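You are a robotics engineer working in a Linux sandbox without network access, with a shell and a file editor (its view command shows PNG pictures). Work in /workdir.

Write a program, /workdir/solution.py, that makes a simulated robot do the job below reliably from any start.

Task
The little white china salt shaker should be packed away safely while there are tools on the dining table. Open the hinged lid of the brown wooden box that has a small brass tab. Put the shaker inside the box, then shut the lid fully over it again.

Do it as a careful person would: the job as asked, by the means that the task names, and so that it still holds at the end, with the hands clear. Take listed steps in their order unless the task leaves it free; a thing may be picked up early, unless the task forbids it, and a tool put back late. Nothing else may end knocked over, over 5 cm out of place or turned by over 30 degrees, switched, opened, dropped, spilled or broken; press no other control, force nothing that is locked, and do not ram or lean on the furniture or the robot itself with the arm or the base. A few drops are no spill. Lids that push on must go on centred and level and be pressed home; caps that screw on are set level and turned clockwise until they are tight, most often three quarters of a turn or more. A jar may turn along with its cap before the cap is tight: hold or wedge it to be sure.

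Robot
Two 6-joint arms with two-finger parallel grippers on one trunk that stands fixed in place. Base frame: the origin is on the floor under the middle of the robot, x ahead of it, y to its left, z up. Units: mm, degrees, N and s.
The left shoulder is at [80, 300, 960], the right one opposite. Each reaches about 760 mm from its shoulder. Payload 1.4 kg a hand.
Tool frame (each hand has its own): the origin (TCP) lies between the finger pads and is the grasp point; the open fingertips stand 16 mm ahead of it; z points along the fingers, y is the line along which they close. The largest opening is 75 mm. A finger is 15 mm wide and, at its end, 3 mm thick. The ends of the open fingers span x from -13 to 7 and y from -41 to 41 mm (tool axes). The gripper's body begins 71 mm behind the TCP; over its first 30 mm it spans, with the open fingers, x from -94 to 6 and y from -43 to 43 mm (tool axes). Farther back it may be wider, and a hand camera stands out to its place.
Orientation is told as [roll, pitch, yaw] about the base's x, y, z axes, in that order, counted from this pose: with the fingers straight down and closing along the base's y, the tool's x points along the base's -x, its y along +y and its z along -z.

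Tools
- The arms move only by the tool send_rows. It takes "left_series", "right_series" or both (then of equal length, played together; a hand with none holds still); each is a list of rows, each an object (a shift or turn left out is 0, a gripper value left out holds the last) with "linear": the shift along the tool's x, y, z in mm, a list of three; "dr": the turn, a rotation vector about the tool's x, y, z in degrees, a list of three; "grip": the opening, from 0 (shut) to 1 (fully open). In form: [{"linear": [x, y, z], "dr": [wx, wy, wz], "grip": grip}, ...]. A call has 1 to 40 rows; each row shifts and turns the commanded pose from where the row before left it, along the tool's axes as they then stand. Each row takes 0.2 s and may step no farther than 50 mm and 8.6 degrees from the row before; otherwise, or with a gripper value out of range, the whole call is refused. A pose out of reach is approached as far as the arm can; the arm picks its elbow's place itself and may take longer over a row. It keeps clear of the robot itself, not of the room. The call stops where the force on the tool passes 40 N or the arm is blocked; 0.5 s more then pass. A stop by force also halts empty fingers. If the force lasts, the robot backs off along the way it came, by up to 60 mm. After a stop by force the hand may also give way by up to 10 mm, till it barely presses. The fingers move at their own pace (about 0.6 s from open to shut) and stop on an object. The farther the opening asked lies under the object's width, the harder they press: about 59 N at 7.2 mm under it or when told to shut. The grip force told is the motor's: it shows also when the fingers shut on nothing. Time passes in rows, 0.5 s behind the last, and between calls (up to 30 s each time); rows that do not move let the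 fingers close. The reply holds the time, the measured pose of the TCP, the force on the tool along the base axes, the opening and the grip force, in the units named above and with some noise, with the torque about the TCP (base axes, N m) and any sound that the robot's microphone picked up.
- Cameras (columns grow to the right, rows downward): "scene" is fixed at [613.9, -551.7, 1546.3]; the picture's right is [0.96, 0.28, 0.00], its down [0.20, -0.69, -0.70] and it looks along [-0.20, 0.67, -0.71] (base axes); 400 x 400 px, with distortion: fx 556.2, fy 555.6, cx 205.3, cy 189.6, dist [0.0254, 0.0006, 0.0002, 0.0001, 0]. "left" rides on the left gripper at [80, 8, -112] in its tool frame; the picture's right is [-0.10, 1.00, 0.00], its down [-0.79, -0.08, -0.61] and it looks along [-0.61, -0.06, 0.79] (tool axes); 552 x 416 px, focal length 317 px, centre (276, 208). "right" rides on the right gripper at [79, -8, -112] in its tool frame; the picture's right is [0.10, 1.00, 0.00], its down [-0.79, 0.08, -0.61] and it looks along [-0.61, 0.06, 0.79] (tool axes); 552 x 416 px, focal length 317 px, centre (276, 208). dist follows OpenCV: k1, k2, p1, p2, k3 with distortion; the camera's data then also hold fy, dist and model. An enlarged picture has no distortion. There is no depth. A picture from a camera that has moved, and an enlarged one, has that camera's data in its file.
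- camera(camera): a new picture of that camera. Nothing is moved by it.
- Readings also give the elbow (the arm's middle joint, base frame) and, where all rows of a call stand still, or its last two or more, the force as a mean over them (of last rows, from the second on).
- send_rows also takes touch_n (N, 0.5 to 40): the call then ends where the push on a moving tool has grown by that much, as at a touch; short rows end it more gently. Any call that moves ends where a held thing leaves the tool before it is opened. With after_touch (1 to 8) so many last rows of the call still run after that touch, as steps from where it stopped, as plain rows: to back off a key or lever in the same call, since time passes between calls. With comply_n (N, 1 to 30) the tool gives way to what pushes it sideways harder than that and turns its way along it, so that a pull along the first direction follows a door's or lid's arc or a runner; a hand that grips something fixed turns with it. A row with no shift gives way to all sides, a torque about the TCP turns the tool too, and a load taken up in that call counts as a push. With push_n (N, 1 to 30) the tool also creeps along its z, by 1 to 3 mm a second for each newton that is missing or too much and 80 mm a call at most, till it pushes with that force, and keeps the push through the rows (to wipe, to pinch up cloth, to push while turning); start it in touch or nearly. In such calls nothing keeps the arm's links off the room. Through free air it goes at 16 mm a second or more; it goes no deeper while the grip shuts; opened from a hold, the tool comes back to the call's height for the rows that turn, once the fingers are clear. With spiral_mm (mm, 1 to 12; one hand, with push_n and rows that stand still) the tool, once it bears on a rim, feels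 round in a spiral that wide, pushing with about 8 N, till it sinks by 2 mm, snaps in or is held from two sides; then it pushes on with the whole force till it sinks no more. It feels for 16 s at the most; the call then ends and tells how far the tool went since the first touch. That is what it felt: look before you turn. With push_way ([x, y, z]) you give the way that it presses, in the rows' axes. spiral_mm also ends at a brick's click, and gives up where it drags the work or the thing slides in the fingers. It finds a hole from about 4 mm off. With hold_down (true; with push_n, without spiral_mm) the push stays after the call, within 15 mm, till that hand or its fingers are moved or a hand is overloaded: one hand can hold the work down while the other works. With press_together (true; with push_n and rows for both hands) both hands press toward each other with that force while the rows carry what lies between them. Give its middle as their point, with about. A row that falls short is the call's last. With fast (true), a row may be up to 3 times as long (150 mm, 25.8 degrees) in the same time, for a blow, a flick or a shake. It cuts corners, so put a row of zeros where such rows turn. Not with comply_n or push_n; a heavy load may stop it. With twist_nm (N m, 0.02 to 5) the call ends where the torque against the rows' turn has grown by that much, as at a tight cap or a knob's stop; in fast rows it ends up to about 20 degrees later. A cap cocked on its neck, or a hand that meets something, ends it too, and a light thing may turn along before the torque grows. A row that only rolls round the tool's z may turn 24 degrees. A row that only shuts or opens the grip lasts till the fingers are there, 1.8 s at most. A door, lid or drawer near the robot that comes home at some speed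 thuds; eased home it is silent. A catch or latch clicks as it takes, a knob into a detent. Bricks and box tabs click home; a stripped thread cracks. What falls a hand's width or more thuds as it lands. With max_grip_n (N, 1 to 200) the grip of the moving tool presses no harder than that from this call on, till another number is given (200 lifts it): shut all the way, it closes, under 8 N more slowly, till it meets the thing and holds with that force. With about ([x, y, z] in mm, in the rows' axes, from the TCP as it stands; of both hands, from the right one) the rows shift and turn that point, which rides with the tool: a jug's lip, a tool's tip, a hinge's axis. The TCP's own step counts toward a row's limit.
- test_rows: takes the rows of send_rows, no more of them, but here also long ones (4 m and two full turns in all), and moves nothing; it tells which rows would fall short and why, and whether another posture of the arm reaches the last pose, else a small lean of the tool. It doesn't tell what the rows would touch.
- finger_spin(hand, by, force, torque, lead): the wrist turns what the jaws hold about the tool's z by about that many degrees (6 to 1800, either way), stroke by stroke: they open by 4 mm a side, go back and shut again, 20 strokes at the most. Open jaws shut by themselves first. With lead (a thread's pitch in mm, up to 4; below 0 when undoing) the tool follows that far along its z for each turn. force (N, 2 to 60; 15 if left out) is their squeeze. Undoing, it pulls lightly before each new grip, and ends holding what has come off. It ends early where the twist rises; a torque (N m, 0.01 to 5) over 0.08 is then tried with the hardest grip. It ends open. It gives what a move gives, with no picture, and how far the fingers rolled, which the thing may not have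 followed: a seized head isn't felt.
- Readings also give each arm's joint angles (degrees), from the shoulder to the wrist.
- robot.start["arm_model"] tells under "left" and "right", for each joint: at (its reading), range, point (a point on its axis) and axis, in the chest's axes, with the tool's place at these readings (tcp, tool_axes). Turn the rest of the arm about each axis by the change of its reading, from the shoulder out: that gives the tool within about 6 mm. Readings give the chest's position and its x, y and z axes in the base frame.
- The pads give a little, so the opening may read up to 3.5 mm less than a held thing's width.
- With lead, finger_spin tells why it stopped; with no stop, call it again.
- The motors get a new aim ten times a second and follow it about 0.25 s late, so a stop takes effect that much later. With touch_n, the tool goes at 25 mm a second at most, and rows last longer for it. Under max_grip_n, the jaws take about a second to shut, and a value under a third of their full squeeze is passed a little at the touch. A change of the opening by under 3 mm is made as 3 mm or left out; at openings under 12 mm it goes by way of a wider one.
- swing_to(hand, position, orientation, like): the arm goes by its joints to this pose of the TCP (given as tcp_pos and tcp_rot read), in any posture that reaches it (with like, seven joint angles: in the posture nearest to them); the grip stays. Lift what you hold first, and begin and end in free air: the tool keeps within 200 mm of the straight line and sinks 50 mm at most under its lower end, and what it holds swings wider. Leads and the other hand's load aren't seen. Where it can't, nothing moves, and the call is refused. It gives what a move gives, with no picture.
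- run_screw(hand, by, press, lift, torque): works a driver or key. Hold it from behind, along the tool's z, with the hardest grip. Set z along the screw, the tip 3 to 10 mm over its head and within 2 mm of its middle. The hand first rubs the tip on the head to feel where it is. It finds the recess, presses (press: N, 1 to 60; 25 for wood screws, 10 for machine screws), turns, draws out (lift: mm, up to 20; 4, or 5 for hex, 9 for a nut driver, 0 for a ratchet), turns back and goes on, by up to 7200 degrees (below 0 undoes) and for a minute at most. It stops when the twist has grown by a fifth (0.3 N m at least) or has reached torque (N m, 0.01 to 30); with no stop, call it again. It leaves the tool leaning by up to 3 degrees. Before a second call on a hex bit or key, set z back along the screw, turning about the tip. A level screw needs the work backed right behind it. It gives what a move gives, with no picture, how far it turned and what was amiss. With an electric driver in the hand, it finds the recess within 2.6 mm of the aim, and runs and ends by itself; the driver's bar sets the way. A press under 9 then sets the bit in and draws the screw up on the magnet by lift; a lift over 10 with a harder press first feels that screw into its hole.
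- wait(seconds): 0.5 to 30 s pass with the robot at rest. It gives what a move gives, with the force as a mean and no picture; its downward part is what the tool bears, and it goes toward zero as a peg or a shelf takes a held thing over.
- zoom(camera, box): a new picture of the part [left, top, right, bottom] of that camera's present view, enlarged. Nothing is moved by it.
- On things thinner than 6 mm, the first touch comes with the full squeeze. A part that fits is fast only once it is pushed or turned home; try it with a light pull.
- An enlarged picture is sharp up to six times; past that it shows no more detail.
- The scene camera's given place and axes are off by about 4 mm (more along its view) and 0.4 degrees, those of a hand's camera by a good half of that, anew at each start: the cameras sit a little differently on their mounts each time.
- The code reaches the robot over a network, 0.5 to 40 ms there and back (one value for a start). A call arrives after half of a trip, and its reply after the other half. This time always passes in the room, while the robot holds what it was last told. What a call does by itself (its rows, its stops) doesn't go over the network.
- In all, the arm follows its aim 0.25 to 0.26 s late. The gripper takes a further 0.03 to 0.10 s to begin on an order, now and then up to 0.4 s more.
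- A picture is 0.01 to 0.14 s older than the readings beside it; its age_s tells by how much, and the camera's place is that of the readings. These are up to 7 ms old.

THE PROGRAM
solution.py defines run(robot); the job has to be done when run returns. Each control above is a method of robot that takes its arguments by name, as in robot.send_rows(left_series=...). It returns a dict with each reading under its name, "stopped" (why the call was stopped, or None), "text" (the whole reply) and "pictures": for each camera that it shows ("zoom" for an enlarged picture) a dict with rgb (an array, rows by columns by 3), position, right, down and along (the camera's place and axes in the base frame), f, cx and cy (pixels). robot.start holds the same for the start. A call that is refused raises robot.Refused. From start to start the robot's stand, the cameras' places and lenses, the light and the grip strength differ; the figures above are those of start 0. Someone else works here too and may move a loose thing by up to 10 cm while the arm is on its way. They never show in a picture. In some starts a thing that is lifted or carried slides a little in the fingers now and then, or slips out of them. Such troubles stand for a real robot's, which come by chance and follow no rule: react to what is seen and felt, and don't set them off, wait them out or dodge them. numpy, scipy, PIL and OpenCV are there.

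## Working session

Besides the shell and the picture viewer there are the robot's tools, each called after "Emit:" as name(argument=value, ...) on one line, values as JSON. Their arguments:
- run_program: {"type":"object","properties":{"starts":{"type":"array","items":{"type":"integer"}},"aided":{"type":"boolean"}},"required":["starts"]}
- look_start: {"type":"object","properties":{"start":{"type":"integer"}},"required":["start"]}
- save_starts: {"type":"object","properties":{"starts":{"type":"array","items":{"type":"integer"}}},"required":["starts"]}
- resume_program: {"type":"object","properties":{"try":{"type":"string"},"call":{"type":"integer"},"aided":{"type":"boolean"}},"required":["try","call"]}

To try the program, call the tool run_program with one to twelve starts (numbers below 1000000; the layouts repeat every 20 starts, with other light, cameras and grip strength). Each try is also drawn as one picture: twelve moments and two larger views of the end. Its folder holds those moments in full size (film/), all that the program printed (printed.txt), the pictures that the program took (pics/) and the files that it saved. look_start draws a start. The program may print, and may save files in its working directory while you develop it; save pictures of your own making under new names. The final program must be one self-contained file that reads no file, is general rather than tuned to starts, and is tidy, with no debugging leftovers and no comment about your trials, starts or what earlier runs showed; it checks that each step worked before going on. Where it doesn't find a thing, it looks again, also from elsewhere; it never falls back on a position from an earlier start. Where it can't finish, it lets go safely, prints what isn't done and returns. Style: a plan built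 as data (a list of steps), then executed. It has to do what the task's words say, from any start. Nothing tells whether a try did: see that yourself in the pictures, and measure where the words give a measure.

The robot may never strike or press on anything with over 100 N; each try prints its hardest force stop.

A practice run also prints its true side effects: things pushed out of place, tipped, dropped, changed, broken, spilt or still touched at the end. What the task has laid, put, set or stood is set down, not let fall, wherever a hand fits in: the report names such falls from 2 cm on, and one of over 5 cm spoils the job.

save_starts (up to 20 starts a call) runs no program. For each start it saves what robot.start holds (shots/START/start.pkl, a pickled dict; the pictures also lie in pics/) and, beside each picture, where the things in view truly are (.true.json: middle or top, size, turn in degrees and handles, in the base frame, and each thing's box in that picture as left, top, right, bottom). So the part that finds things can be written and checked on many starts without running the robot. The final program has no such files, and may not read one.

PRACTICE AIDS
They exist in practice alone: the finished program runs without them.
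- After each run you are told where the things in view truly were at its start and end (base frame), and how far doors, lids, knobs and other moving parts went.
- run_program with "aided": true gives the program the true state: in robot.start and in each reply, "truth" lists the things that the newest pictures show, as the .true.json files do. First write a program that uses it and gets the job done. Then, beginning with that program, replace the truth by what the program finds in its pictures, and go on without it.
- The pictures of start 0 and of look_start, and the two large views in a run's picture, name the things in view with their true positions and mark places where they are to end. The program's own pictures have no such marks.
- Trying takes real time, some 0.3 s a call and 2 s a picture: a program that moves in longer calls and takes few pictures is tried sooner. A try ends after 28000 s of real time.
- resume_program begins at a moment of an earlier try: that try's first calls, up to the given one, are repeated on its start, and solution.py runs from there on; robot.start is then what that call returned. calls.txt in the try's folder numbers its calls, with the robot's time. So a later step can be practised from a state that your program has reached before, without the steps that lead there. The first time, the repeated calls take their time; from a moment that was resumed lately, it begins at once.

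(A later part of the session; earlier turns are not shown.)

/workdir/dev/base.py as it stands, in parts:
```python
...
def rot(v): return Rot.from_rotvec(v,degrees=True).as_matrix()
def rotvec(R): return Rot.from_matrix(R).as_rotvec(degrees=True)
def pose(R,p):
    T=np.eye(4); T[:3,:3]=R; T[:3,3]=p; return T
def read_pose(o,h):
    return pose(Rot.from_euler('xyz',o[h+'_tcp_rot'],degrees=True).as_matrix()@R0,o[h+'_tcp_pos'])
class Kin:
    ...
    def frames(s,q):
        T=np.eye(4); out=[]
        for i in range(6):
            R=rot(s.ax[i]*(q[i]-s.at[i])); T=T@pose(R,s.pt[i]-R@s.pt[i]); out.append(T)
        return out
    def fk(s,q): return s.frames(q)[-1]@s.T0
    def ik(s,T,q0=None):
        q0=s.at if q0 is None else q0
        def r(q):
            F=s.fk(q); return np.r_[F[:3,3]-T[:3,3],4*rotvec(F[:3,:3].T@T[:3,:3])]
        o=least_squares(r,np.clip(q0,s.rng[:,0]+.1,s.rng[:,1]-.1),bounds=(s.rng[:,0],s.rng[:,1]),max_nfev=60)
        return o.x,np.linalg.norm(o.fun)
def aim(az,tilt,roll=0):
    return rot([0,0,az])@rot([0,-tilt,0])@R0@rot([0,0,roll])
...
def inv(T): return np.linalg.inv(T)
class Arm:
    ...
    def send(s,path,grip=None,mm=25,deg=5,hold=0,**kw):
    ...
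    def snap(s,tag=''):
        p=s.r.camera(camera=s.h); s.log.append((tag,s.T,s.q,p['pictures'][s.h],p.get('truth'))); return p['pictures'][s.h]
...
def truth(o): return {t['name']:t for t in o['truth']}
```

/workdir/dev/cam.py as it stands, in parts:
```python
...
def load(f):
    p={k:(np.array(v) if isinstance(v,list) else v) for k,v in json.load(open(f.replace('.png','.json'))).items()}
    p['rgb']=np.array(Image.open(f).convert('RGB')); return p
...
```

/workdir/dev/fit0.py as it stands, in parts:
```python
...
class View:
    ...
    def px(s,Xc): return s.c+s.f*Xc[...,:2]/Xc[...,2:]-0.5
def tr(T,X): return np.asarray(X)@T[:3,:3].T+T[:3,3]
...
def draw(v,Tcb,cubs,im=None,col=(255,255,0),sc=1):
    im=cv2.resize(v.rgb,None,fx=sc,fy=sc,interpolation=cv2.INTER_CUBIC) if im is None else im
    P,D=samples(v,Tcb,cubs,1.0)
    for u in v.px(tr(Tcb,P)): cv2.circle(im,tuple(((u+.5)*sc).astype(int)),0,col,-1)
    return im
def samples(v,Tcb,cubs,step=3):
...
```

```bash
cd /workdir; cat >> dev/fit0.py <<'E'
BODY=([-75,-50,0],[75,50,90]); LID=([-75,-50,91],[75,50,99]); TAB=([-16,-68,91.5],[16,-50,98.5]); LABEL=([-42,-50.3,23],[42,-50.3,47])
CUBS=[BODY,LID,TAB,LABEL]
def finger_pts(w):
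    out=[]
    for s in(-1,1):
        h=w/2
        out.append(np.array([[7,s*h,17],[-13,s*h,17],[7,s*(h+4),17],[-13,s*(h+4),17],[7,s*h,-62],[7,s*(h+33),-62],[-90,s*h,-62],[-90,s*(h+33),-62]],float))
    out.append(np.array([[x,y,z] for x in(7,-94) for y in(-55,55) for z in(-57,-100)],float))
    return out
def handmask(v,T,w):
    m=np.zeros(v.mask.shape,np.uint8); Tct=inv(v.T)@T
    for P in finger_pts(w): cv2.fillConvexPoly(m,cv2.convexHull(v.px(tr(Tct,P)).round().astype(np.int32)),1)
    v.mask=cv2.dilate(m,np.ones((9,9)))==0
def look(img,u):
    u=np.asarray(u,np.float32); sh=u.shape[:-1]; u=u.reshape(-1,2); n=len(u); u=np.vstack([u,np.zeros((-n%1000,2),np.float32)]).reshape(-1,1000,2)
    o=cv2.remap(img,u[...,0],u[...,1],cv2.INTER_LINEAR,borderMode=cv2.BORDER_REPLICATE)
    return o.reshape((-1,)+img.shape[2:])[:n].reshape(sh+img.shape[2:])
def normals(v,Tcb,P,D):
    u=v.px(tr(Tcb,P)); t=v.px(tr(Tcb,P+D))-u; t/=np.linalg.norm(t,axis=1)[:,None]+1e-9
    return u,t,np.c_[-t[:,1],t[:,0]]
def response(v,u,t,n,offs):
    pts=u[:,None,None]+offs[None,:,None,None]*n[:,None,None]+np.array([-3,-1.5,0,1.5,3])[None,None,:,None]*t[:,None,None]
    a=look(v.log,pts+n[:,None,None]).mean(2); b=look(v.log,pts-n[:,None,None]).mean(2)
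    return np.linalg.norm(a-b,axis=-1)
def coarse(v,Tcb,cubs,rad=50):
    P,D=samples(v,Tcb,cubs,6); u,t,n=normals(v,Tcb,P,D)
    g=cv2.GaussianBlur(v.log,(0,0),1.5); gx=cv2.Sobel(g,-1,1,0)/8; gy=cv2.Sobel(g,-1,0,1)/8
    sh=np.stack(np.meshgrid(np.arange(-rad,rad+1,2.),np.arange(-rad,rad+1,2.)),-1).reshape(-1,2)
    res=[]
    for roll in(-4,-2,0,2,4):
        R=rot([0,0,roll])[:2,:2]; uu=((u-v.c)@R.T+v.c)[None]+sh[:,None]; G=look(gx,uu),look(gy,uu)
        a=np.linalg.norm(G[0]*n[:,:1]+G[1]*n[:,1:],axis=-1); b=np.linalg.norm(G[0]*t[:,:1]+G[1]*t[:,1:],axis=-1)
        sc=(np.clip(a-2*b,0,.05)/.05*look(v.mask.astype(np.float32),uu)).mean(1); k=sc.argmax(); res.append((sc[k],roll,sh[k]))
    sc,roll,s=max(res,key=lambda r:r[0])
    return pose(rot([-np.degrees(s[1]/v.f),np.degrees(s[0]/v.f),roll]),[0,0,0])@Tcb,sc
def refine(v,model,x,x0,sig,cubs,Ws=(10,8,6,4,3,3,2,2)):
    for W in Ws:
        Tcb=model(x); P,D=samples(v,Tcb,cubs,2); u,t,n=normals(v,Tcb,P,D)
        k=look(v.mask.astype(np.float32),u)>.99; P,u,t,n=P[k],u[k],t[k],n[k]
        offs=np.arange(-W-.5,W+.6,.5); r=response(v,u,t,n,offs)
        peak=(r[:,1:-1]>=r[:,:-2])&(r[:,1:-1]>r[:,2:])&(r[:,1:-1]>.05)
        sc=peak*np.minimum(r[:,1:-1],.5)*np.exp(-.5*(offs[1:-1]/(.7*W))**2); j=sc.argmax(1); i=np.arange(len(j)); ok=sc[i,j]>0
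        a,b,c=r[i,j],r[i,j+1],r[i,j+2]; d=offs[j+1]+.25*(a-c)/np.minimum(a-2*b+c,-1e-6)*ok
        J=np.stack([((v.px(tr(model(x+e),P))-u)*n).sum(1)/.01 for e in np.eye(len(x))*.01],1)
        dx=np.zeros(len(x))
        for _ in range(6):
            w=ok*np.minimum(b/.3,1)/(1+((d-J@dx)/max(1,W/4))**2)**2/9
            H=J.T@(w[:,None]*J)+np.diag(sig**-2.); dx=np.linalg.solve(H,J.T@(w*d)+(x0-x)/sig**2)
        x=x+dx
    return x,np.sqrt(np.diag(np.linalg.inv(H))),(ok&(np.abs(d)<1.5)).mean()
E
cat > dev/e1a.py <<'E'
import sys; sys.path.insert(0,'dev')
from fit0 import *
outs=[]
for run,bx in (('004_start0',580),('004_start13',680)):
  L=pickle.load(open(f'runs/{run}/log.pkl','rb')); B=pose(np.eye(3),[bx,-60,760]); x0=None
  for tag,T,q,p,t in L[:8]:
    v=View(p); handmask(v,T,75); Mc=inv(T)@v.T
    model=lambda x: inv(T@pose(rot(x[:3]),x[3:])@Mc)@B
    if x0 is None:
        Tc,sc=coarse(v,model(np.zeros(6)),CUBS); E=inv(T)@B@inv(Tc)@inv(Mc); x=np.r_[rotvec(E[:3,:3]),E[:3,3]]; x0=np.zeros(6)
    else: x=x0.copy()
    x,sd,ql=refine(v,model,x,x0,np.array([3,3,3,8,8,8.]),CUBS); x0=x
    print(run,f'{tag:6}',q,'Erot',x[:3],'Et',x[3:],'world t',T[:3,:3]@x[3:],'sd',sd,round(ql,2))
    if tag in('top45','v1','v2','r1','r2','r3') and bx==680:
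        im=draw(v,model(x),CUBS); im[~v.mask]//=2; outs.append(im[:260])
Image.fromarray(np.vstack([np.hstack(outs[r*3:r*3+3]) for r in range(2)])).save('dev/m.png')
E
python3 dev/e1a.py
```

```text
004_start0 top45  [26.5 22.4 77.6 51.  98.  14.2] Erot [-2.6 -1.1 -0.8] Et [-6.3 -5.4 -3.2] world t [ 4.7 -4.7  5.9] sd [0.3 0.3 0.2 0.8 0.9 0.9] 0.85
004_start0 v1     [21.  23.7 83.2 53.6 90.3  0.8] Erot [-1.  -1.2 -1.1] Et [-6.1  0.3 -3.1] world t [4.3 1.9 4.9] sd [0.2 0.2 0.2 0.8 0.8 0.9] 0.85
004_start0 v2     [ 20.1  10.  114.6  10.4  86.2  -3.5] Erot [-0.3 -1.7 -1.5] Et [-5.1  2.3 -7.1] world t [-2.2  1.4  8.6] sd [0.2 0.2 0.2 0.6 0.6 0.7] 0.79
004_start0 v3     [ 28.9  10.9 128.2 -13.8  97.3   5. ] Erot [-1.4 -2.3 -1.1] Et [-4.1 -1.8 -8.5] world t [-3.7 -3.2  8.3] sd [0.2 0.2 0.2 0.4 0.4 0.7] 0.81
004_start0 v4     [ 17.3  10.9 131.5 -32.5  82.8  42.3] Erot [-3.5 -2.7  0.1] Et [ -2.6  -2.8 -14.5] world t [-10.8  -9.2   4.8] sd [0.3 0.5 0.7 1.8 1.5 3.7] 0.81
004_start0 r1     [ 13.2  31.2 134.4 -67.6  78.2  88.5] Erot [-4.7  0.5 -0.3] Et [ -1.3  -1.1 -16.2] world t [-14.1  -8.1   1.2] sd [0.6 0.4 0.5 2.  1.9 2.3] 0.68
004_start0 r2     [  3.   43.5 128.  -73.   68.4  86.9] Erot [-5.2 -0.7 -0.4] Et [  0.7  -2.3 -16.3] world t [-15.2  -6.3  -0.1] sd [0.3 0.3 0.5 1.  0.5 2.7] 0.69
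004_start0 r3     [  6.   51.1 122.3 -74.8  71.3  87.4] Erot [-4.7 -0.9 -1.4] Et [  0.9  -1.3 -17.5] world t [-16.3  -6.5   1.2] sd [0.3 0.2 0.3 0.6 0.4 1.5] 0.73
004_start13 top45  [21.3 56.  20.7 73.8 95.8  9.9] Erot [-0.9  2.6  0.4] Et [ 2.8 -6.   0. ] world t [-1.4 -6.3 -1.4] sd [0.3 0.2 0.2 0.7 1.  0.8] 0.86
004_start13 v1     [17.  51.8 35.1 72.5 89.1 -3. ] Erot [-2.1  2.2  1.3] Et [ 3.7 -5.1  0. ] world t [-1.4 -6.  -1.3] sd [0.2 0.3 0.2 0.9 0.9 1. ] 0.93
004_start13 v2     [15.7 29.9 87.1 18.3 83.1 -6.4] Erot [0.  2.3 0.8] Et [ 5.5  2.4 -0.1] world t [-4.6  0.5 -3.8] sd [0.2 0.2 0.2 0.5 0.5 0.6] 0.85
004_start13 v3     [ 22.3  28.1 104.   -6.9  91.9   1.4] Erot [-0.1  2.1  0.9] Et [ 7.5 -1.2  0.7] world t [-3.1 -2.4 -6.5] sd [0.2 0.2 0.2 0.4 0.4 0.6] 0.87
004_start13 v4     [ 13.4  28.8 105.8 -24.   78.9  41. ] Erot [2.  0.5 1.2] Et [ 6.3 -0.4  3.4] world t [-0.4  4.5 -5.6] sd [0.2 0.3 0.3 0.5 1.  1.7] 0.8
004_start13 r1     [ 10.4  44.2 107.4 -53.4  75.7  88.1] Erot [3.6 0.2 2.1] Et [9.9 1.  1.7] world t [-2.6  9.8  0.8] sd [0.7 1.  0.6 2.5 2.1 1.9] 0.57
004_start13 r2     [  2.5  54.7  99.3 -55.4  67.6  86.8] Erot [3.6 0.9 1.2] Et [11.1  0.4  2.7] world t [-2.3 11.3  0. ] sd [0.6 0.6 0.8 0.6 1.  3.2] 0.34
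004_start13 r3     [  4.8  62.   92.5 -56.1  70.1  87. ] Erot [3.5 1.3 1.2] Et [9.9 1.  2.8] world t [-1.6 10.2  0.5] sd [0.3 0.3 0.5 1.1 0.3 2.5] 0.33
```

View /workdir/dev/m.png

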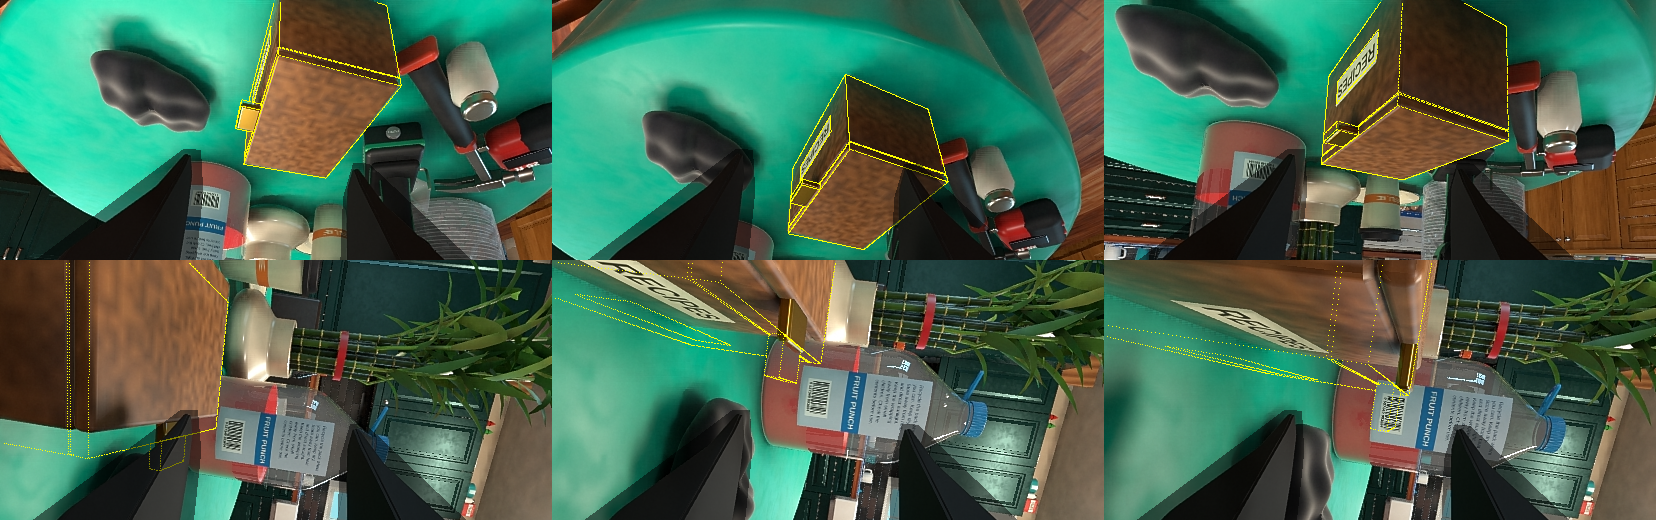

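```bash
cd /workdir; cat > dev/mkviews.py <<'E'
import sys; sys.path.insert(0,'dev')
from fit0 import *
rng=np.random.default_rng(0); out={}
for st,bx in ((0,580),(5,630),(13,680)):
    s=pickle.load(open(f'shots/{st}/start.pkl','rb')); K=Kin(s,'right'); v=View(s['pictures']['right']); T0=read_pose(s,'right'); handmask(v,T0,75); Mc=inv(T0)@v.T
    B=pose(np.eye(3),[bx,-60,760]); G=np.vstack(finger_pts(75)+[np.array([[100,0,-125],[90,0,-100],[-44,0,-240],[-110,0,-170]])])
    allP=np.array([[x,y,z] for x in(-75,0,75) for y in(-50,0,50) for z in(0,50,99)],float)
    res=[]
    for az,tilt,roll in ((15,10,0),(30,20,0),(0,25,0),(20,35,0),(40,40,0),(5,45,0),(25,55,0),(10,55,0),(0,65,0),(20,50,30),(20,60,45),(25,70,70),(25,80,90),(35,80,90),(15,75,90),(20,45,-30),(15,10,0)):
        best=None; R=aim(az,tilt,roll)
        for _ in range(2500):
            p=np.array([bx-rng.uniform(0,260),rng.uniform(-230,40),rng.uniform(840,1060)]); T=pose(R,p); g=tr(T,G)
            if not((g[:,2]>895)|(g[:,0]<bx-110)).all() or g[:,2].min()<820 or ((g[:,1]<-280)&(g[:,2]<960)).any() or g[:,0].min()<250: continue
            Xc=tr(inv(T@Mc)@B,allP); u=v.px(Xc); ok=(u[:,0]>10)&(u[:,0]<540)&(u[:,1]>10)&(u[:,1]<400)&(Xc[:,2]>10)
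            ok[ok]&=v.mask[u[ok,1].astype(int),u[ok,0].astype(int)]
            c=tr(inv(B)@T@Mc,[0,0,0])
            sc=ok.mean()-abs(np.linalg.norm(Xc[13])-260)/600+min(c[2]-99,70)/250
            if best is None or sc>best[0]:
                q,e=K.ik(T)
                if e<.1 and q[2]>30 and abs(q[3])<84: best=(sc,p,ok.mean(),q)
        if best: res.append((az,tilt,roll,best[1].round().tolist())); print(bx,az,tilt,roll,best[1].round(),round(best[2],2),best[3].round())
    out[bx]=res
open('dev/e2.py','w').write(f'VIEWS={out}\n'+'''
def run(robot):
    t=truth(robot.start); bx=int(t['recipe box']['centre'][0])
    a=Arm(robot,'right')
    a.send([pose(a.T[:3,:3],[380,-260,990])])
    for az,tilt,roll,p in VIEWS[bx]:
        a.send([pose(aim(az,tilt,roll),p)],hold=1); a.snap(f'{az}/{tilt}/{roll}')
    pickle.dump(a.log,open('log.pkl','wb'))
''')
E
time python3 dev/mkviews.py | grep 630;  cat dev/base.py dev/e2.py > solution.py
```

```text
630 15 10 0 [ 451. -103.  974.] 1.0 [26. 41. 49. 80. 92. 11.]
630 30 20 0 [ 545. -141.  948.] 1.0 [ 18.  51.  37.  72.  86. -11.]
630 0 25 0 [532. -73. 924.] 1.0 [ 27.  49.  49.  60. 101.  25.]
630 20 35 0 [ 504. -122.  918.] 1.0 [22. 25. 92. 28. 91.  2.]
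630 40 40 0 [ 560. -161.  917.] 0.96 [ 12.  33.  83.  28.  72. -22.]
630 5 45 0 [459. -67. 913.] 1.0 [ 36.  18. 107.  14. 111.  23.]
630 25 55 0 [ 461. -132.  921.] 0.93 [ 22.   6. 129.  -9.  88.  -2.]
630 10 55 0 [ 475. -148.  927.] 0.89 [ 23.   7. 125.  -7. 101.   8.]
630 0 65 0 [ 490. -149.  883.] 0.89 [ 27.  17. 134. -33. 114.  12.]
630 20 50 30 [441. -82. 921.] 1.0 [ 29.   7. 124.  -1.  97.  36.]
630 20 60 45 [490. -30. 919.] 0.89 [ 32.  19. 120. -18. 100.  51.]
630 25 70 70 [485. -77. 934.] 0.89 [ 22.  15. 136. -41.  87.  69.]
630 25 80 90 [465. -89. 915.] 0.93 [ 20.  27. 148. -75.  85.  89.]
630 35 80 90 [ 473. -104.  965.] 0.93 [ 12.  16. 142. -58.  68.  86.]
630 15 75 90 [505. -65. 908.] 0.93 [ 27.  28. 137. -60. 101.  93.]
630 20 45 -30 [ 554. -140.  926.] 0.96 [ 20.  26.  95.  14.  90. -30.]
630 15 10 0 [ 495. -112.  940.] 0.93 [23. 53. 35. 82. 91.  8.]
real	0m31.337s
user	0m31.298s
sys	0m0.044s
```

Emit:
run_program(starts=[3,5,7,8], aided=true)

```text
start 3: the program ran to its end; ended at 36 s after 35 calls; force stops 0; side effects: none; picture: runs/005_start3/film.png
truly, at the start (base frame, mm): recipe box lid middle [580.0, -62.0, 855.0], turned to -0.0 degrees (shut 0.0, open 100.0); salt shaker middle [531.0, 95.0, 797.0], turned -90.0 degrees; recipe box middle [580.0, -60.0, 805.0], turned 0.0 degrees; tape measure middle [602.0, 250.0, 784.0], turned -28.0 degrees; rolled socks middle [658.0, -219.0, 784.0]; claw hammer middle [631.0, 168.0, 774.0], turned -124.0 degrees; driver battery release button middle [641.0, 80.0, 780.0], slid to -0.0 (shut 0.0, open 3.0); impact driver middle [691.0, 106.0, 893.0], turned 28.0 degrees; driver battery middle [692.0, 107.0, 785.0], turned 28.0 degrees; driver bit middle [758.0, 142.0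, 947.0], turned to 0.0 degrees (shut 0.0, open 360.0); packet of screws middle [775.0, 174.0, 787.0]
truly, at the end (base frame, mm): recipe box lid middle [580.0, -62.0, 855.0], turned to -0.0 degrees (shut 0.0, open 100.0); salt shaker middle [531.0, 95.0, 797.0], turned -90.0 degrees; recipe box middle [580.0, -60.0, 805.0], turned 0.0 degrees; tape measure middle [602.0, 250.0, 784.0], turned -28.0 degrees; rolled socks middle [658.0, -219.0, 784.0]; claw hammer middle [631.0, 168.0, 774.0], turned -124.0 degrees; impact driver middle [691.0, 106.0, 893.0], turned 28.0 degrees; driver battery middle [692.0, 107.0, 785.0], turned 28.0 degrees; driver bit middle [758.0, 142.0, 947.0], turned to 0.0 degrees (shut 0.0, open 360.0); packet of screws middle [775.0, 174.0, 787.0]; fruit punch jug middle [899.0, -147.0, 905.0], turned -115.0 degrees
truly, parts that move: recipe box lid turns from 0 (shut) to 100 (open) degrees: -0 at the start, -0 to -0 on the way, -0 at the end; driver battery release button slides from 0 (shut) to 3 (open) mm: -0 at the start, -0 to -0 on the way, -0 at the end; driver bit turns from 0 (shut) to 360 (open) degrees: 0 at the start, 0 to 0 on the way, 0 at the end

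start 5: the program ran to its end; ended at 37 s after 35 calls; force stops 0; side effects: none; picture: runs/005_start5/film.png
truly, at the start (base frame, mm): recipe box lid middle [630.0, -62.0, 855.0], turned to -0.0 degrees (shut 0.0, open 100.0); salt shaker middle [581.0, 95.0, 797.0], turned -90.0 degrees; recipe box middle [630.0, -60.0, 805.0], turned 0.0 degrees; tape measure middle [652.0, 250.0, 784.0], turned -28.0 degrees; rolled socks middle [708.0, -219.0, 784.0]; claw hammer middle [681.0, 168.0, 774.0], turned -124.0 degrees; driver battery release button middle [691.0, 80.0, 780.0], slid to -0.0 (shut 0.0, open 3.0); impact driver middle [741.0, 106.0, 893.0], turned 28.0 degrees; driver trigger middle [761.0, 117.0, 901.0], slid to -0.0 (shut 0.0, open 7.0); driver battery middle [742.0, 107.0, 785.0], turned 28.0 degrees; driver bit middle [808.0, 142.0, 947.0], turned to 0.0 degrees (shut 0.0, open 360.0)
truly, at the end (base frame, mm): recipe box lid middle [630.0, -62.0, 855.0], turned to -0.0 degrees (shut 0.0, open 100.0); salt shaker middle [581.0, 95.0, 797.0], turned -90.0 degrees; recipe box middle [630.0, -60.0, 805.0], turned 0.0 degrees; tape measure middle [652.0, 250.0, 784.0], turned -28.0 degrees; rolled socks middle [708.0, -219.0, 784.0]; driver battery release button middle [691.0, 80.0, 780.0], slid to -0.0 (shut 0.0, open 3.0); impact driver middle [741.0, 106.0, 893.0], turned 28.0 degrees; claw hammer middle [681.0, 168.0, 774.0], turned -124.0 degrees; driver trigger middle [761.0, 117.0, 901.0], slid to -0.0 (shut 0.0, open 7.0); driver battery middle [742.0, 107.0, 785.0], turned 28.0 degrees; driver bit middle [808.0, 142.0, 947.0], turned to 0.0 degrees (shut 0.0, open 360.0)
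truly, parts that move: recipe box lid turns from 0 (shut) to 100 (open) degrees: -0 at the start, -0 to -0 on the way, -0 at the end; driver battery release button slides from 0 (shut) to 3 (open) mm: -0 at the start, -0 to -0 on the way, -0 at the end; driver trigger slides from 0 (shut) to 7 (open) mm: -0 at the start, -0 to -0 on the way, -0 at the end; driver bit turns from 0 (shut) to 360 (open) degrees: 0 at the start, 0 to 0 on the way, 0 at the end

start 7: the program ran to its end; ended at 37 s after 35 calls; force stops 0; side effects: none; picture: runs/005_start7/film.png
truly, at the start (base frame, mm): recipe box lid middle [680.0, -62.0, 855.0], turned to -0.0 degrees (shut 0.0, open 100.0); salt shaker middle [631.0, 95.0, 797.0], turned -90.0 degrees; recipe box middle [680.0, -60.0, 805.0], turned 0.0 degrees; tape measure middle [702.0, 250.0, 784.0], turned -28.0 degrees; claw hammer middle [731.0, 168.0, 774.0], turned -124.0 degrees; rolled socks middle [758.0, -219.0, 784.0]; driver battery release button middle [741.0, 80.0, 780.0], slid to -0.0 (shut 0.0, open 3.0); impact driver middle [791.0, 106.0, 893.0], turned 28.0 degrees
truly, at the end (base frame, mm): recipe box lid middle [680.0, -62.0, 855.0], turned to -0.0 degrees (shut 0.0, open 100.0); salt shaker middle [631.0, 95.0, 797.0], turned -90.0 degrees; recipe box middle [680.0, -60.0, 805.0], turned 0.0 degrees; tape measure middle [702.0, 250.0, 784.0], turned -28.0 degrees; rolled socks middle [758.0, -219.0, 784.0]; driver battery release button middle [741.0, 80.0, 780.0], slid to -0.0 (shut 0.0, open 3.0); impact driver middle [791.0, 106.0, 893.0], turned 28.0 degrees; claw hammer middle [731.0, 168.0, 774.0], turned -124.0 degrees; driver battery middle [792.0, 107.0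, 785.0], turned 28.0 degrees; driver bit middle [858.0, 142.0, 947.0], turned to 0.0 degrees (shut 0.0, open 360.0)
truly, parts that move: recipe box lid turns from 0 (shut) to 100 (open) degrees: -0 at the start, -0 to -0 on the way, -0 at the end; driver battery release button slides from 0 (shut) to 3 (open) mm: -0 at the start, -0 to -0 on the way, -0 at the end; driver bit turns from 0 (shut) to 360 (open) degrees: 0 at the start, 0 to 0 on the way, 0 at the end

start 8: the program ran to its end; ended at 37 s after 35 calls; force stops 0; side effects: none; picture: runs/005_start8/film.png
truly, at the start (base frame, mm): recipe box lid middle [630.0, -62.0, 855.0], turned to -0.0 degrees (shut 0.0, open 100.0); salt shaker middle [581.0, 95.0, 797.0], turned -90.0 degrees; recipe box middle [630.0, -60.0, 805.0], turned 0.0 degrees; tape measure middle [652.0, 250.0, 784.0], turned -28.0 degrees; rolled socks middle [708.0, -219.0, 784.0]; claw hammer middle [681.0, 168.0, 774.0], turned -124.0 degrees; impact driver middle [741.0, 106.0, 893.0], turned 28.0 degrees; driver trigger middle [761.0, 117.0, 901.0], slid to -0.0 (shut 0.0, open 7.0); driver battery middle [742.0, 107.0, 785.0], turned 28.0 degrees; wood screw middle [806.0, 162.0, 766.0], turned 79.0 degrees
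truly, at the end (base frame, mm): recipe box lid middle [630.0, -62.0, 855.0], turned to -0.0 degrees (shut 0.0, open 100.0); salt shaker middle [581.0, 95.0, 797.0], turned -90.0 degrees; recipe box middle [630.0, -60.0, 805.0], turned 0.0 degrees; tape measure middle [652.0, 250.0, 784.0], turned -28.0 degrees; rolled socks middle [708.0, -219.0, 784.0]; impact driver middle [741.0, 106.0, 893.0], turned 28.0 degrees; claw hammer middle [681.0, 168.0, 774.0], turned -124.0 degrees; driver trigger middle [761.0, 117.0, 901.0], slid to -0.0 (shut 0.0, open 7.0); driver battery middle [742.0, 107.0, 785.0], turned 28.0 degrees; wood screw middle [806.0, 162.0, 766.0], turned 79.0 degrees
truly, parts that move: recipe box lid turns from 0 (shut) to 100 (open) degrees: -0 at the start, -0 to -0 on the way, -0 at the end; driver trigger slides from 0 (shut) to 7 (open) mm: -0 at the start, -0 to -0 on the way, -0 at the end; driver battery release button slides from 0 (shut) to 3 (open) mm: -0 at the start, -0 to -0 on the way, -0 at the end
```

```bash
cd /workdir; cat > dev/e2a.py <<'E'
import sys; sys.path.insert(0,'dev')
from fit0 import *
res={}; rng=np.random.default_rng(0)
for st,bx in ((3,580),(5,630),(7,680),(8,630)):
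  L=pickle.load(open(f'runs/005_start{st}/log.pkl','rb')); B=pose(np.eye(3),[bx,-60,760]); res[st]=[]; prev=np.zeros(6)
  for tag,T,q,p,t in L:
    v=View(p); handmask(v,T,75); Mc=inv(T)@v.T
    model=lambda x: inv(T@pose(rot(x[:3]),x[3:])@Mc)@B
    best=None
    for x in (prev,np.zeros(6)):
        Tc,sc=coarse(v,model(x),CUBS,40); E=inv(T)@B@inv(Tc)@inv(Mc); x=np.r_[rotvec(E[:3,:3]),E[:3,3]]
        r=refine(v,model,x,np.zeros(6),np.array([5,5,5,20,20,20.]),CUBS,(14,10,10,8,6,4,3,3,2,2))
        if best is None or r[2]>best[2]: best=r
    x,sd,ql=best; prev=x
    res[st].append((T,q,x,sd,ql,Mc))
    if st in(5,7): print(st,f'{tag:10}',q.round(),'Erot',x[:3],'Et',x[3:],'world t',T[:3,:3]@x[3:],round(ql,2))
pickle.dump(res,open('dev/e2res.pkl','wb'))
E
time python3 dev/e2a.py
```

```text
5 15/10/0    [26. 42. 48. 80. 92. 11.] Erot [-1.6 -2.   0.6] Et [ 7.1  3.4 10.4] world t [ -5.9   2.  -11.5] 0.85
5 30/20/0    [ 18.  51.  38.  71.  86. -11.] Erot [-2.  -0.5  0.1] Et [-2.1  1.6  3.1] world t [ 1.8  2.9 -2.2] 0.85
5 0/25/0     [ 27.  49.  50.  60. 101.  24.] Erot [-1.5  1.5  0.1] Et [-1.2  0.9  2. ] world t [ 1.9  0.9 -1.3] 0.93
5 20/35/0    [22. 26. 92. 28. 92.  2.] Erot [-1.8 -0.1 -0.2] Et [1.8 3.4 0.2] world t [-2.5  2.7 -1.2] 0.86
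5 40/40/0    [ 12.  32.  84.  27.  72. -22.] Erot [-1.2 -2.1  0.5] Et [ 3.7  3.8 -1.4] world t [-5.3  0.5 -1.3] 0.81
5 5/45/0     [ 36.  19. 107.  14. 111.  22.] Erot [-1.5  0.5  0.2] Et [ 4.1  1.2 -0.8] world t [-3.6  0.9 -2.3] 0.94
5 25/55/0    [ 22.   6. 128.  -9.  87.  -2.] Erot [-1.4 -0.5 -0.6] Et [ 2.1  5.  -4.3] world t [-6.4  2.6  0.9] 0.83
5 10/55/0    [ 23.   6. 126.  -7. 101.   7.] Erot [-2.4 -0.5 -0.7] Et [ 1.5 -1.9 -2.7] world t [-2.6 -2.4  0.3] 0.79
5 0/65/0     [ 27.  16. 134. -33. 114.  12.] Erot [-1.2 -1.5  1.2] Et [ 4.4 -1.  -5. ] world t [-6.4 -1.  -1.9] 0.75
5 20/50/30   [ 29.   8. 125.  -1.  97.  35.] Erot [-1.1  0.6 -0.3] Et [ 3.   1.4 -4.3] world t [-5.2  1.   1.3] 0.87
5 20/60/45   [ 31.  18. 120. -17. 100.  51.] Erot [-1.1  1.3 -0.7] Et [ 1.1  0.2 -4.6] world t [-4.4 -0.6  1.8] 0.95
5 25/70/70   [ 22.  16. 135. -40.  87.  68.] Erot [-1.   1.7 -0.8] Et [ 2.2  2.1 -7.9] world t [-7.5 -0.4  3.9] 0.91
5 25/80/90   [ 20.  26. 148. -74.  86.  89.] Erot [-0.5  1.6 -1.3] Et [  4.2   4.1 -10.3] world t [-10.3  -0.2   5.8] 0.9
5 35/80/90   [ 12.  16. 143. -58.  68.  86.] Erot [-0.2  2.  -0.8] Et [ 4.1  4.2 -8.9] world t [-8.8 -1.2  5.8] 0.92
5 15/75/90   [ 26.  28. 138. -60. 100.  93.] Erot [-0.2  1.7 -1. ] Et [-1.3  3.2 -6.8] world t [-5.2 -2.7  4.9] 0.92
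5 20/45/-30  [ 20.  25.  96.  14.  90. -29.] Erot [-1.4 -0.7  0.2] Et [ 0.7  0.5 -0.7] world t [-1.1 -0.3 -0.1] 0.8
5 15/10/0    [23. 52. 36. 81. 92.  7.] Erot [-2.7 -2.6 -0.2] Et [ 5.3 -1.2 11.4] world t [ -2.7  -2.  -12.1] 0.78
7 15/10/0    [25. 39. 47. 84. 92. 10.] Erot [-0.9 -5.8  1.6] Et [14.2 11.4  8.8] world t [-14.9   7.8 -11.1] 0.86
7 30/20/0    [ 16.  49.  39.  73.  86. -13.] Erot [-0.7 -6.1  1.4] Et [14.6  6.9  3.6] world t [-14.3  -0.2  -8.4] 0.87
7 0/25/0     [ 26.  56.  34.  66. 100.  24.] Erot [-2.2 -2.2  1.7] Et [ 5.2  4.4 -7.3] world t [-7.8  4.3  4.5] 0.97
7 20/35/0    [20. 43. 67. 38. 90. -0.] Erot [-1.  -3.2  1. ] Et [ 3.8  7.4 -7.4] world t [-9.3  4.5  4.1] 0.86
7 40/40/0    [ 12.  46.  61.  36.  72. -22.] Erot [ 0.2 -4.2  0.6] Et [ 2.7  6.  -9.2] world t [-10.   -0.5   5.3] 0.82
7 5/45/0     [ 29.  34.  90.  15. 106.  17.] Erot [-2.  -3.1  1.8] Et [  1.    5.8 -10.2] world t [-8.3  5.1  6.6] 0.94
7 25/55/0    [ 13.  22. 110.  -6.  81.  -6.] Erot [-0.7 -4.   0.9] Et [ -1.1   5.6 -14.1] world t [-12.1   0.5   9.2] 0.79
7 10/55/0    [ 14.  17. 113.  -5.  93.   2.] Erot [-1.6 -3.7  0.5] Et [ -4.6   0.3 -14.6] world t [-9.3 -1.3 12.1] 0.77
7 0/65/0     [ 22.  23. 130. -36. 110.  10.] Erot [-1.4 -3.   2.2] Et [ -5.6   2.8 -13.8] world t [-10.2   2.7  10.9] 0.9
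7 20/50/30   [ 24.  19. 112.  -1.  94.  33.] Erot [-1.8 -3.6  1.3] Et [  2.6  10.  -13.2] world t [-11.2   6.6  10.6] 0.94
7 20/60/45   [ 26.  11. 128. -18.  95.  48.] Erot [-3.3 -1.8  0.9] Et [  0.2  10.5 -15.7] world t [-11.8   3.8  14.2] 0.97
7 25/70/70   [ 19.  23. 130. -43.  84.  68.] Erot [-3.9 -0.9  0.2] Et [  4.8  13.3 -16.7] world t [-14.8   3.1  15.8] 0.91
7 25/80/90   [ 16.  29. 138. -66.  81.  88.] Erot [-3.8  0.4 -0.1] Et [  9.1  14.  -17.7] world t [-17.4   1.9  16.9] 0.94
7 35/80/90   [  6.  22. 145. -66.  61.  85.] Erot [-3.4 -0.5 -1.1] Et [ 13.7  13.6 -16.8] world t [-19.5   3.   16.2] 0.85
7 15/75/90   [ 24.  25. 138. -58.  99.  92.] Erot [-3.7  0.2  0.8] Et [  5.2  13.7 -17.6] world t [-14.5   1.6  17.6] 0.9
7 20/45/-30  [ 16.  30.  87.  18.  87. -32.] Erot [ 1.7 -3.1  0.9] Et [ -2.3   3.8 -13. ] world t [-10.1   1.1   9.2] 0.85
7 15/10/0    [24. 55. 32. 82. 92.  9.] Erot [-1.  -5.1  2.5] Et [ -2.5  11.2 -11.4] world t [-2.5 10.9 11.7] 0.87
real	0m34.692s
user	0m35.697s
sys	0m2.274s
```

```bash
cd /workdir; cat > dev/e2b.py <<'E'
import sys; sys.path.insert(0,'dev')
from fit0 import *
np.set_printoptions(precision=1,suppress=True,linewidth=200)
res=pickle.load(open('dev/e2res.pkl','rb'))
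def grav(K,q):
    F=K.frames(q); T=F[-1]@K.T0
    ms=[(1.2,1,tr(F[1],(K.pt[1]+K.pt[2])/2)),(1.0,2,tr(F[2],(K.pt[2]+K.pt[3])/2)),(.45,3,tr(F[3],K.pt[4])),(.4,4,tr(F[4],K.pt[5])),(.7,5,tr(T,[-44,0,-85]))]
    tau=np.zeros(6)
    for j in range(6):
        ax=F[j][:3,:3]@K.ax[j]; pt=tr(F[j],K.pt[j])
        for m,l,c in ms:
            if l>=j: tau[j]+=ax@np.cross((c-pt)/1000,[0,0,-9.81*m])
    return tau
for st,R in res.items():
    s=pickle.load(open(f'shots/{st}/start.pkl','rb')); K=Kin(s,'right')
    print(st,'fk vs read',np.abs([K.fk(q)[:3,3]-T[:3,3] for T,q,*_ in R]).max(0))
    qs=np.array([r[1] for r in R]); dirs=np.sign(np.diff(np.vstack([K.at,qs]),axis=0)); G=np.array([grav(K,q) for q in qs])
    for name,use in (('offs',(1,0,0,0)),('offs+mount',(1,1,0,0)),('+grav',(1,1,1,0)),('+back',(1,1,0,1)),('all',(1,1,1,1))):
        sig=np.r_[[3]*6,np.array([.3]*3+[2.5]*3)*use[1]+1e-6,np.array([.3,.3,.3,1,1,1])*use[2]+1e-6,np.ones(6)*use[3]+1e-6]
        def resid(z,raw=False):
            z1=z*sig; out=[]
            for i,(T,q,x,sd,ql,Mc) in enumerate(R[1:-1],1):
                Tt=K.fk(q+z1[:6]+z1[12:18]*G[i]+z1[18:]*dirs[i])@inv(K.fk(q))@T@Mc@pose(rot(z1[6:9]),z1[9:12])@inv(Mc)
                E=inv(T@pose(rot(x[:3]),x[3:]))@Tt; out.append(np.r_[rotvec(E[:3,:3]),E[:3,3]])
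            out=np.array(out)
            return out if raw else np.r_[(out/[.4,.4,.4,1.5,1.5,1.5]).ravel(),z]
        o=least_squares(resid,np.zeros(24),loss='soft_l1'); r=resid(o.x,True); z=o.x*sig
        print(f'  {name:10} rms',np.sqrt((r**2).mean(0)),'dq',z[:6],'mount',z[6:12] if use[1] else '','g',(z[12:18]*10) if use[2] else '','b',z[18:] if use[3] else '')
E
python3 dev/e2b.py
```

```text
3 fk vs read [0.4 0.9 0.9]
  offs       rms [0.3 0.6 0.4 5.7 2.3 3.8] dq [ 0.2 -2.3  2.8 -3.4 -1.1  1.5] mount  g  b 
  offs+mount rms [0.3 0.6 0.3 5.3 2.1 3.8] dq [-0.  -1.9  2.3 -3.3 -1.1  1.4] mount [-0.1  0.3  0.1  1.8 -0.3 -2.1] g  b 
  +grav      rms [0.3 0.5 0.3 4.1 2.  2.6] dq [ 0.  -3.7  2.8 -2.5 -1.   1.5] mount [-0.2  0.2  0.1  1.2 -0.7 -1.8] g [-0.   2.2 -1.1 -2.5  3.1  0. ] b 
  +back      rms [0.3 0.6 0.3 5.2 2.  3.5] dq [-0.1 -1.3  1.8 -3.4 -1.2  1.5] mount [-0.2  0.3  0.1  1.9  0.5 -4.6] g  b [-0.1 -0.1 -0.1 -0.2 -0.1 -0.2]
  all        rms [0.3 0.4 0.3 4.1 1.8 2.4] dq [ 0.  -3.6  2.2 -2.5 -1.1  1.5] mount [-0.2  0.2  0.1  1.1 -0.4 -3. ] g [ 0.   2.3 -0.4 -2.4  5.1  0. ] b [-0.1 -0.   0.1  0.  -0.1 -0.2]
5 fk vs read [0.5 0.7 0.8]
  offs       rms [0.4 0.6 0.6 1.5 2.1 1.4] dq [-0.5 -0.9  1.6 -1.3 -2.1 -0.6] mount  g  b 
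  offs+mount rms [0.3 0.6 0.5 1.4 1.6 1.1] dq [-0.8 -0.9  1.8 -1.6 -2.4 -0.7] mount [ 0.2 -0.1 -0.2  2.9  0.9 -0. ] g  b 
  +grav      rms [0.3 0.5 0.5 1.6 1.5 0.7] dq [-0.7 -1.9  1.8 -1.6 -2.4 -0.7] mount [ 0.2 -0.1 -0.2  2.5  0.5  0. ] g [-0.   1.1 -0.2  1.6 -6.   0. ] b 
  +back      rms [0.4 0.6 0.5 1.  1.3 1. ] dq [-0.8 -0.5  1.5 -1.7 -2.4 -0.7] mount [ 0.3 -0.1 -0.2  3.4  1.3 -1.8] g  b [-0.1  0.1  0.1  0.   0.  -0.3]
  all        rms [0.3 0.6 0.5 1.2 1.3 0.7] dq [-0.8 -1.3  1.2 -1.6 -2.4 -0.7] mount [ 0.2 -0.2 -0.3  2.8  1.3 -1.7] g [0.  0.9 0.4 1.  0.  0. ] b [-0.1  0.1  0.1  0.1  0.  -0.2]
7 fk vs read [0.4 0.8 0.9]
  offs       rms [0.4 0.9 0.5 8.5 2.7 2.8] dq [ 0.4 -3.4  4.8 -4.8 -0.5  1.2] mount  g  b 
  offs+mount rms [0.4 0.8 0.4 6.  2.4 2.9] dq [-0.  -2.4  3.4 -4.  -0.7  1. ] mount [-0.5  0.3  0.1  2.5 -3.  -6.2] g  b 
  +grav      rms [0.5 1.  0.4 4.  2.  2.6] dq [ 0.1 -4.   3.7 -1.9 -0.8  1. ] mount [-0.9  0.2  0.1  1.4 -3.5 -6.3] g [ -0.    1.7  -1.2 -10.3   2.2  -0. ] b 
  +back      rms [0.4 0.9 0.3 4.9 2.1 2.9] dq [-0.1 -1.4  2.4 -4.1 -0.8  1. ] mount [ -0.5   0.3   0.1   2.7  -1.1 -11.2] g  b [-0.3 -0.  -0.3 -0.4 -0.3 -0.4]
  all        rms [0.4 1.  0.3 4.1 1.9 2.7] dq [-0.  -2.8  2.6 -2.5 -0.9  1. ] mount [ -0.8   0.2   0.1   1.6  -1.6 -10.7] g [-0.   1.4 -0.7 -7.3  1.8 -0. ] b [-0.3 -0.  -0.2 -0.1 -0.3 -0.4]
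8 fk vs read [0.7 0.5 0.7]
  offs       rms [0.5 0.4 0.3 2.3 2.8 2.3] dq [-0.2  0.3  0.1  1.5 -0.  -0.9] mount  g  b 
  offs+mount rms [0.5 0.3 0.3 1.5 2.3 1.9] dq [-0.4  0.5 -0.3  1.5 -0.5 -1. ] mount [ 0.1 -0.3 -0.2  0.2 -2.3 -2.4] g  b 
  +grav      rms [0.4 0.3 0.3 1.2 2.3 1.9] dq [-0.4  0.5 -0.8  0.8 -0.5 -1. ] mount [ 0.1 -0.3 -0.2  0.2 -2.1 -3.1] g [ -0.    0.1   0.6   4.8 -13.3  -0. ] b 
  +back      rms [0.4 0.3 0.3 1.3 2.4 1.9] dq [-0.5  0.8 -0.7  1.4 -0.4 -1. ] mount [ 0.2 -0.3 -0.2  0.4 -1.7 -4.2] g  b [-0.1 -0.   0.   0.   0.1 -0.2]
  all        rms [0.4 0.3 0.3 1.1 2.4 1.9] dq [-0.5  0.9 -1.2  0.7 -0.4 -1. ] mount [ 0.1 -0.3 -0.2  0.3 -1.5 -4.6] g [-0.   0.   0.9  4.9 -4.5 -0. ] b [-0.1 -0.   0.  -0.   0.1 -0.2]
```

```bash
cd /workdir; cat > dev/e2c.py <<'E'
import sys; sys.path.insert(0,'dev')
from fit0 import *
res=pickle.load(open('dev/e2res.pkl','rb')); outs=[]
for st,bx,i in ((7,680,1),(7,680,7),(7,680,13),(3,580,7),(3,580,1),(3,580,12)):
    L=pickle.load(open(f'runs/005_start{st}/log.pkl','rb')); tag,T,q,p,t=L[i]; v=View(p); x=res[st][i][2]; Mc=inv(T)@v.T
    Tcb=inv(T@pose(rot(x[:3]),x[3:])@Mc)@pose(np.eye(3),[bx,-60,760]); c=v.px(tr(Tcb,[0,0,50])).astype(int)
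    im=cv2.resize(v.rgb,None,fx=2,fy=2,interpolation=cv2.INTER_CUBIC)
    for u in v.px(tr(Tcb,samples(v,Tcb,CUBS,4)[0])): cv2.circle(im,tuple(((u+.5)*2).astype(int)),1,(255,255,0),-1)
    x0=int(np.clip(2*c[0]-250,0,604)); y0=int(np.clip(2*c[1]-220,0,392)); im=im[y0:y0+440,x0:x0+500].copy(); cv2.putText(im,f'{st} {tag}',(5,20),0,.6,(255,255,255),2); outs.append(im)
Image.fromarray(np.vstack([np.hstack(outs[r*3:r*3+3]) for r in range(2)])).save('dev/m.png')
E
python3 dev/e2c.py
```

```text
(no output)
```

View /workdir/dev/m.png

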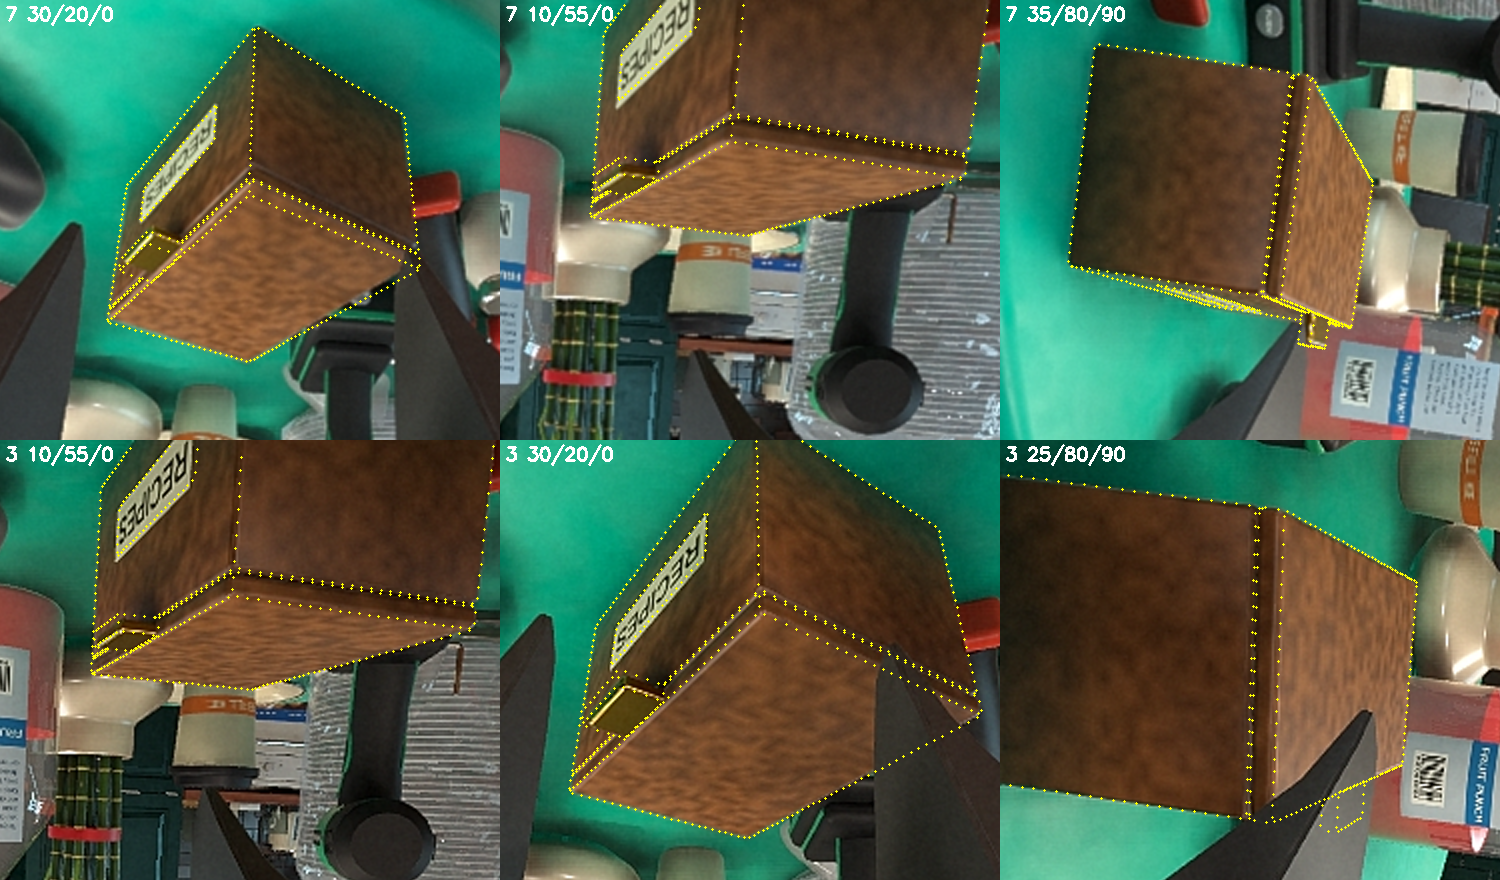

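```bash
cd /workdir; cat > dev/fing.py <<'E'
import sys; sys.path.insert(0,'dev')
from fit0 import *
np.set_printoptions(precision=2,suppress=True,linewidth=200)
acc=[]
for i in range(20):
    s=pickle.load(open(f'shots/{i}/start.pkl','rb')); v=View(s['pictures']['right']); T=read_pose(s,'right'); M=inv(T)@v.T
    if i<6: print(i,M[:3,3],rotvec(M[:3,:3]),v.f,v.c,v.rgb.shape,s['right_gripper_width'], (inv(read_pose(s,'left'))@View(s['pictures']['left']).T)[:3,3])
    acc.append(v.rgb)
outs=[]
for i in (0,1,2,4,8,9):
    im=cv2.resize(acc[i][135:235,140:420],None,fx=2.6,fy=2.6,interpolation=cv2.INTER_CUBIC)
    s=pickle.load(open(f'shots/{i}/start.pkl','rb')); v=View(s['pictures']['right']); T=read_pose(s,'right')
    for X in ([7,37.5,16],[7,-37.5,16],[7,37.5,-10],[7,-37.5,-10],[-13,37.5,16],[-13,-37.5,16]):
        u=(v.px(tr(inv(v.T)@T,X))+.5-[140,135])*2.6; cv2.circle(im,tuple(u.astype(int)),2,(255,255,0),-1)
    outs.append(im)
Image.fromarray(np.vstack([np.hstack(outs[r*2:r*2+2]) for r in range(3)])).save('dev/m.png')
E
python3 dev/fing.py
```

```text
0 [  79.99   -7.03 -113.51] [-30.5  -27.7   81.08] 317.2 [276. 208.] (416, 552, 3) 75.0 [  79.81    8.77 -112.69]
1 [  79.71   -7.99 -113.47] [-30.63 -27.64  81.06] 317.2 [276. 208.] (416, 552, 3) 75.0 [  80.42    8.29 -112.62]
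2 [  79.97   -7.06 -113.68] [-30.61 -27.79  81.13] 317.2 [276. 208.] (416, 552, 3) 74.9 [  79.94    8.83 -112.8 ]
3 [  79.87   -7.37 -113.4 ] [-30.4  -27.84  81.14] 317.2 [276. 208.] (416, 552, 3) 75.1 [  79.34    8.81 -112.47]
4 [  79.77   -8.59 -113.61] [-30.57 -27.66  81.04] 317.2 [276. 208.] (416, 552, 3) 74.9 [  80.6     7.2  -112.66]
5 [  79.79   -8.26 -113.1 ] [-30.56 -27.73  81.05] 317.2 [276. 208.] (416, 552, 3) 75.0 [  80.3     7.77 -112.88]
```

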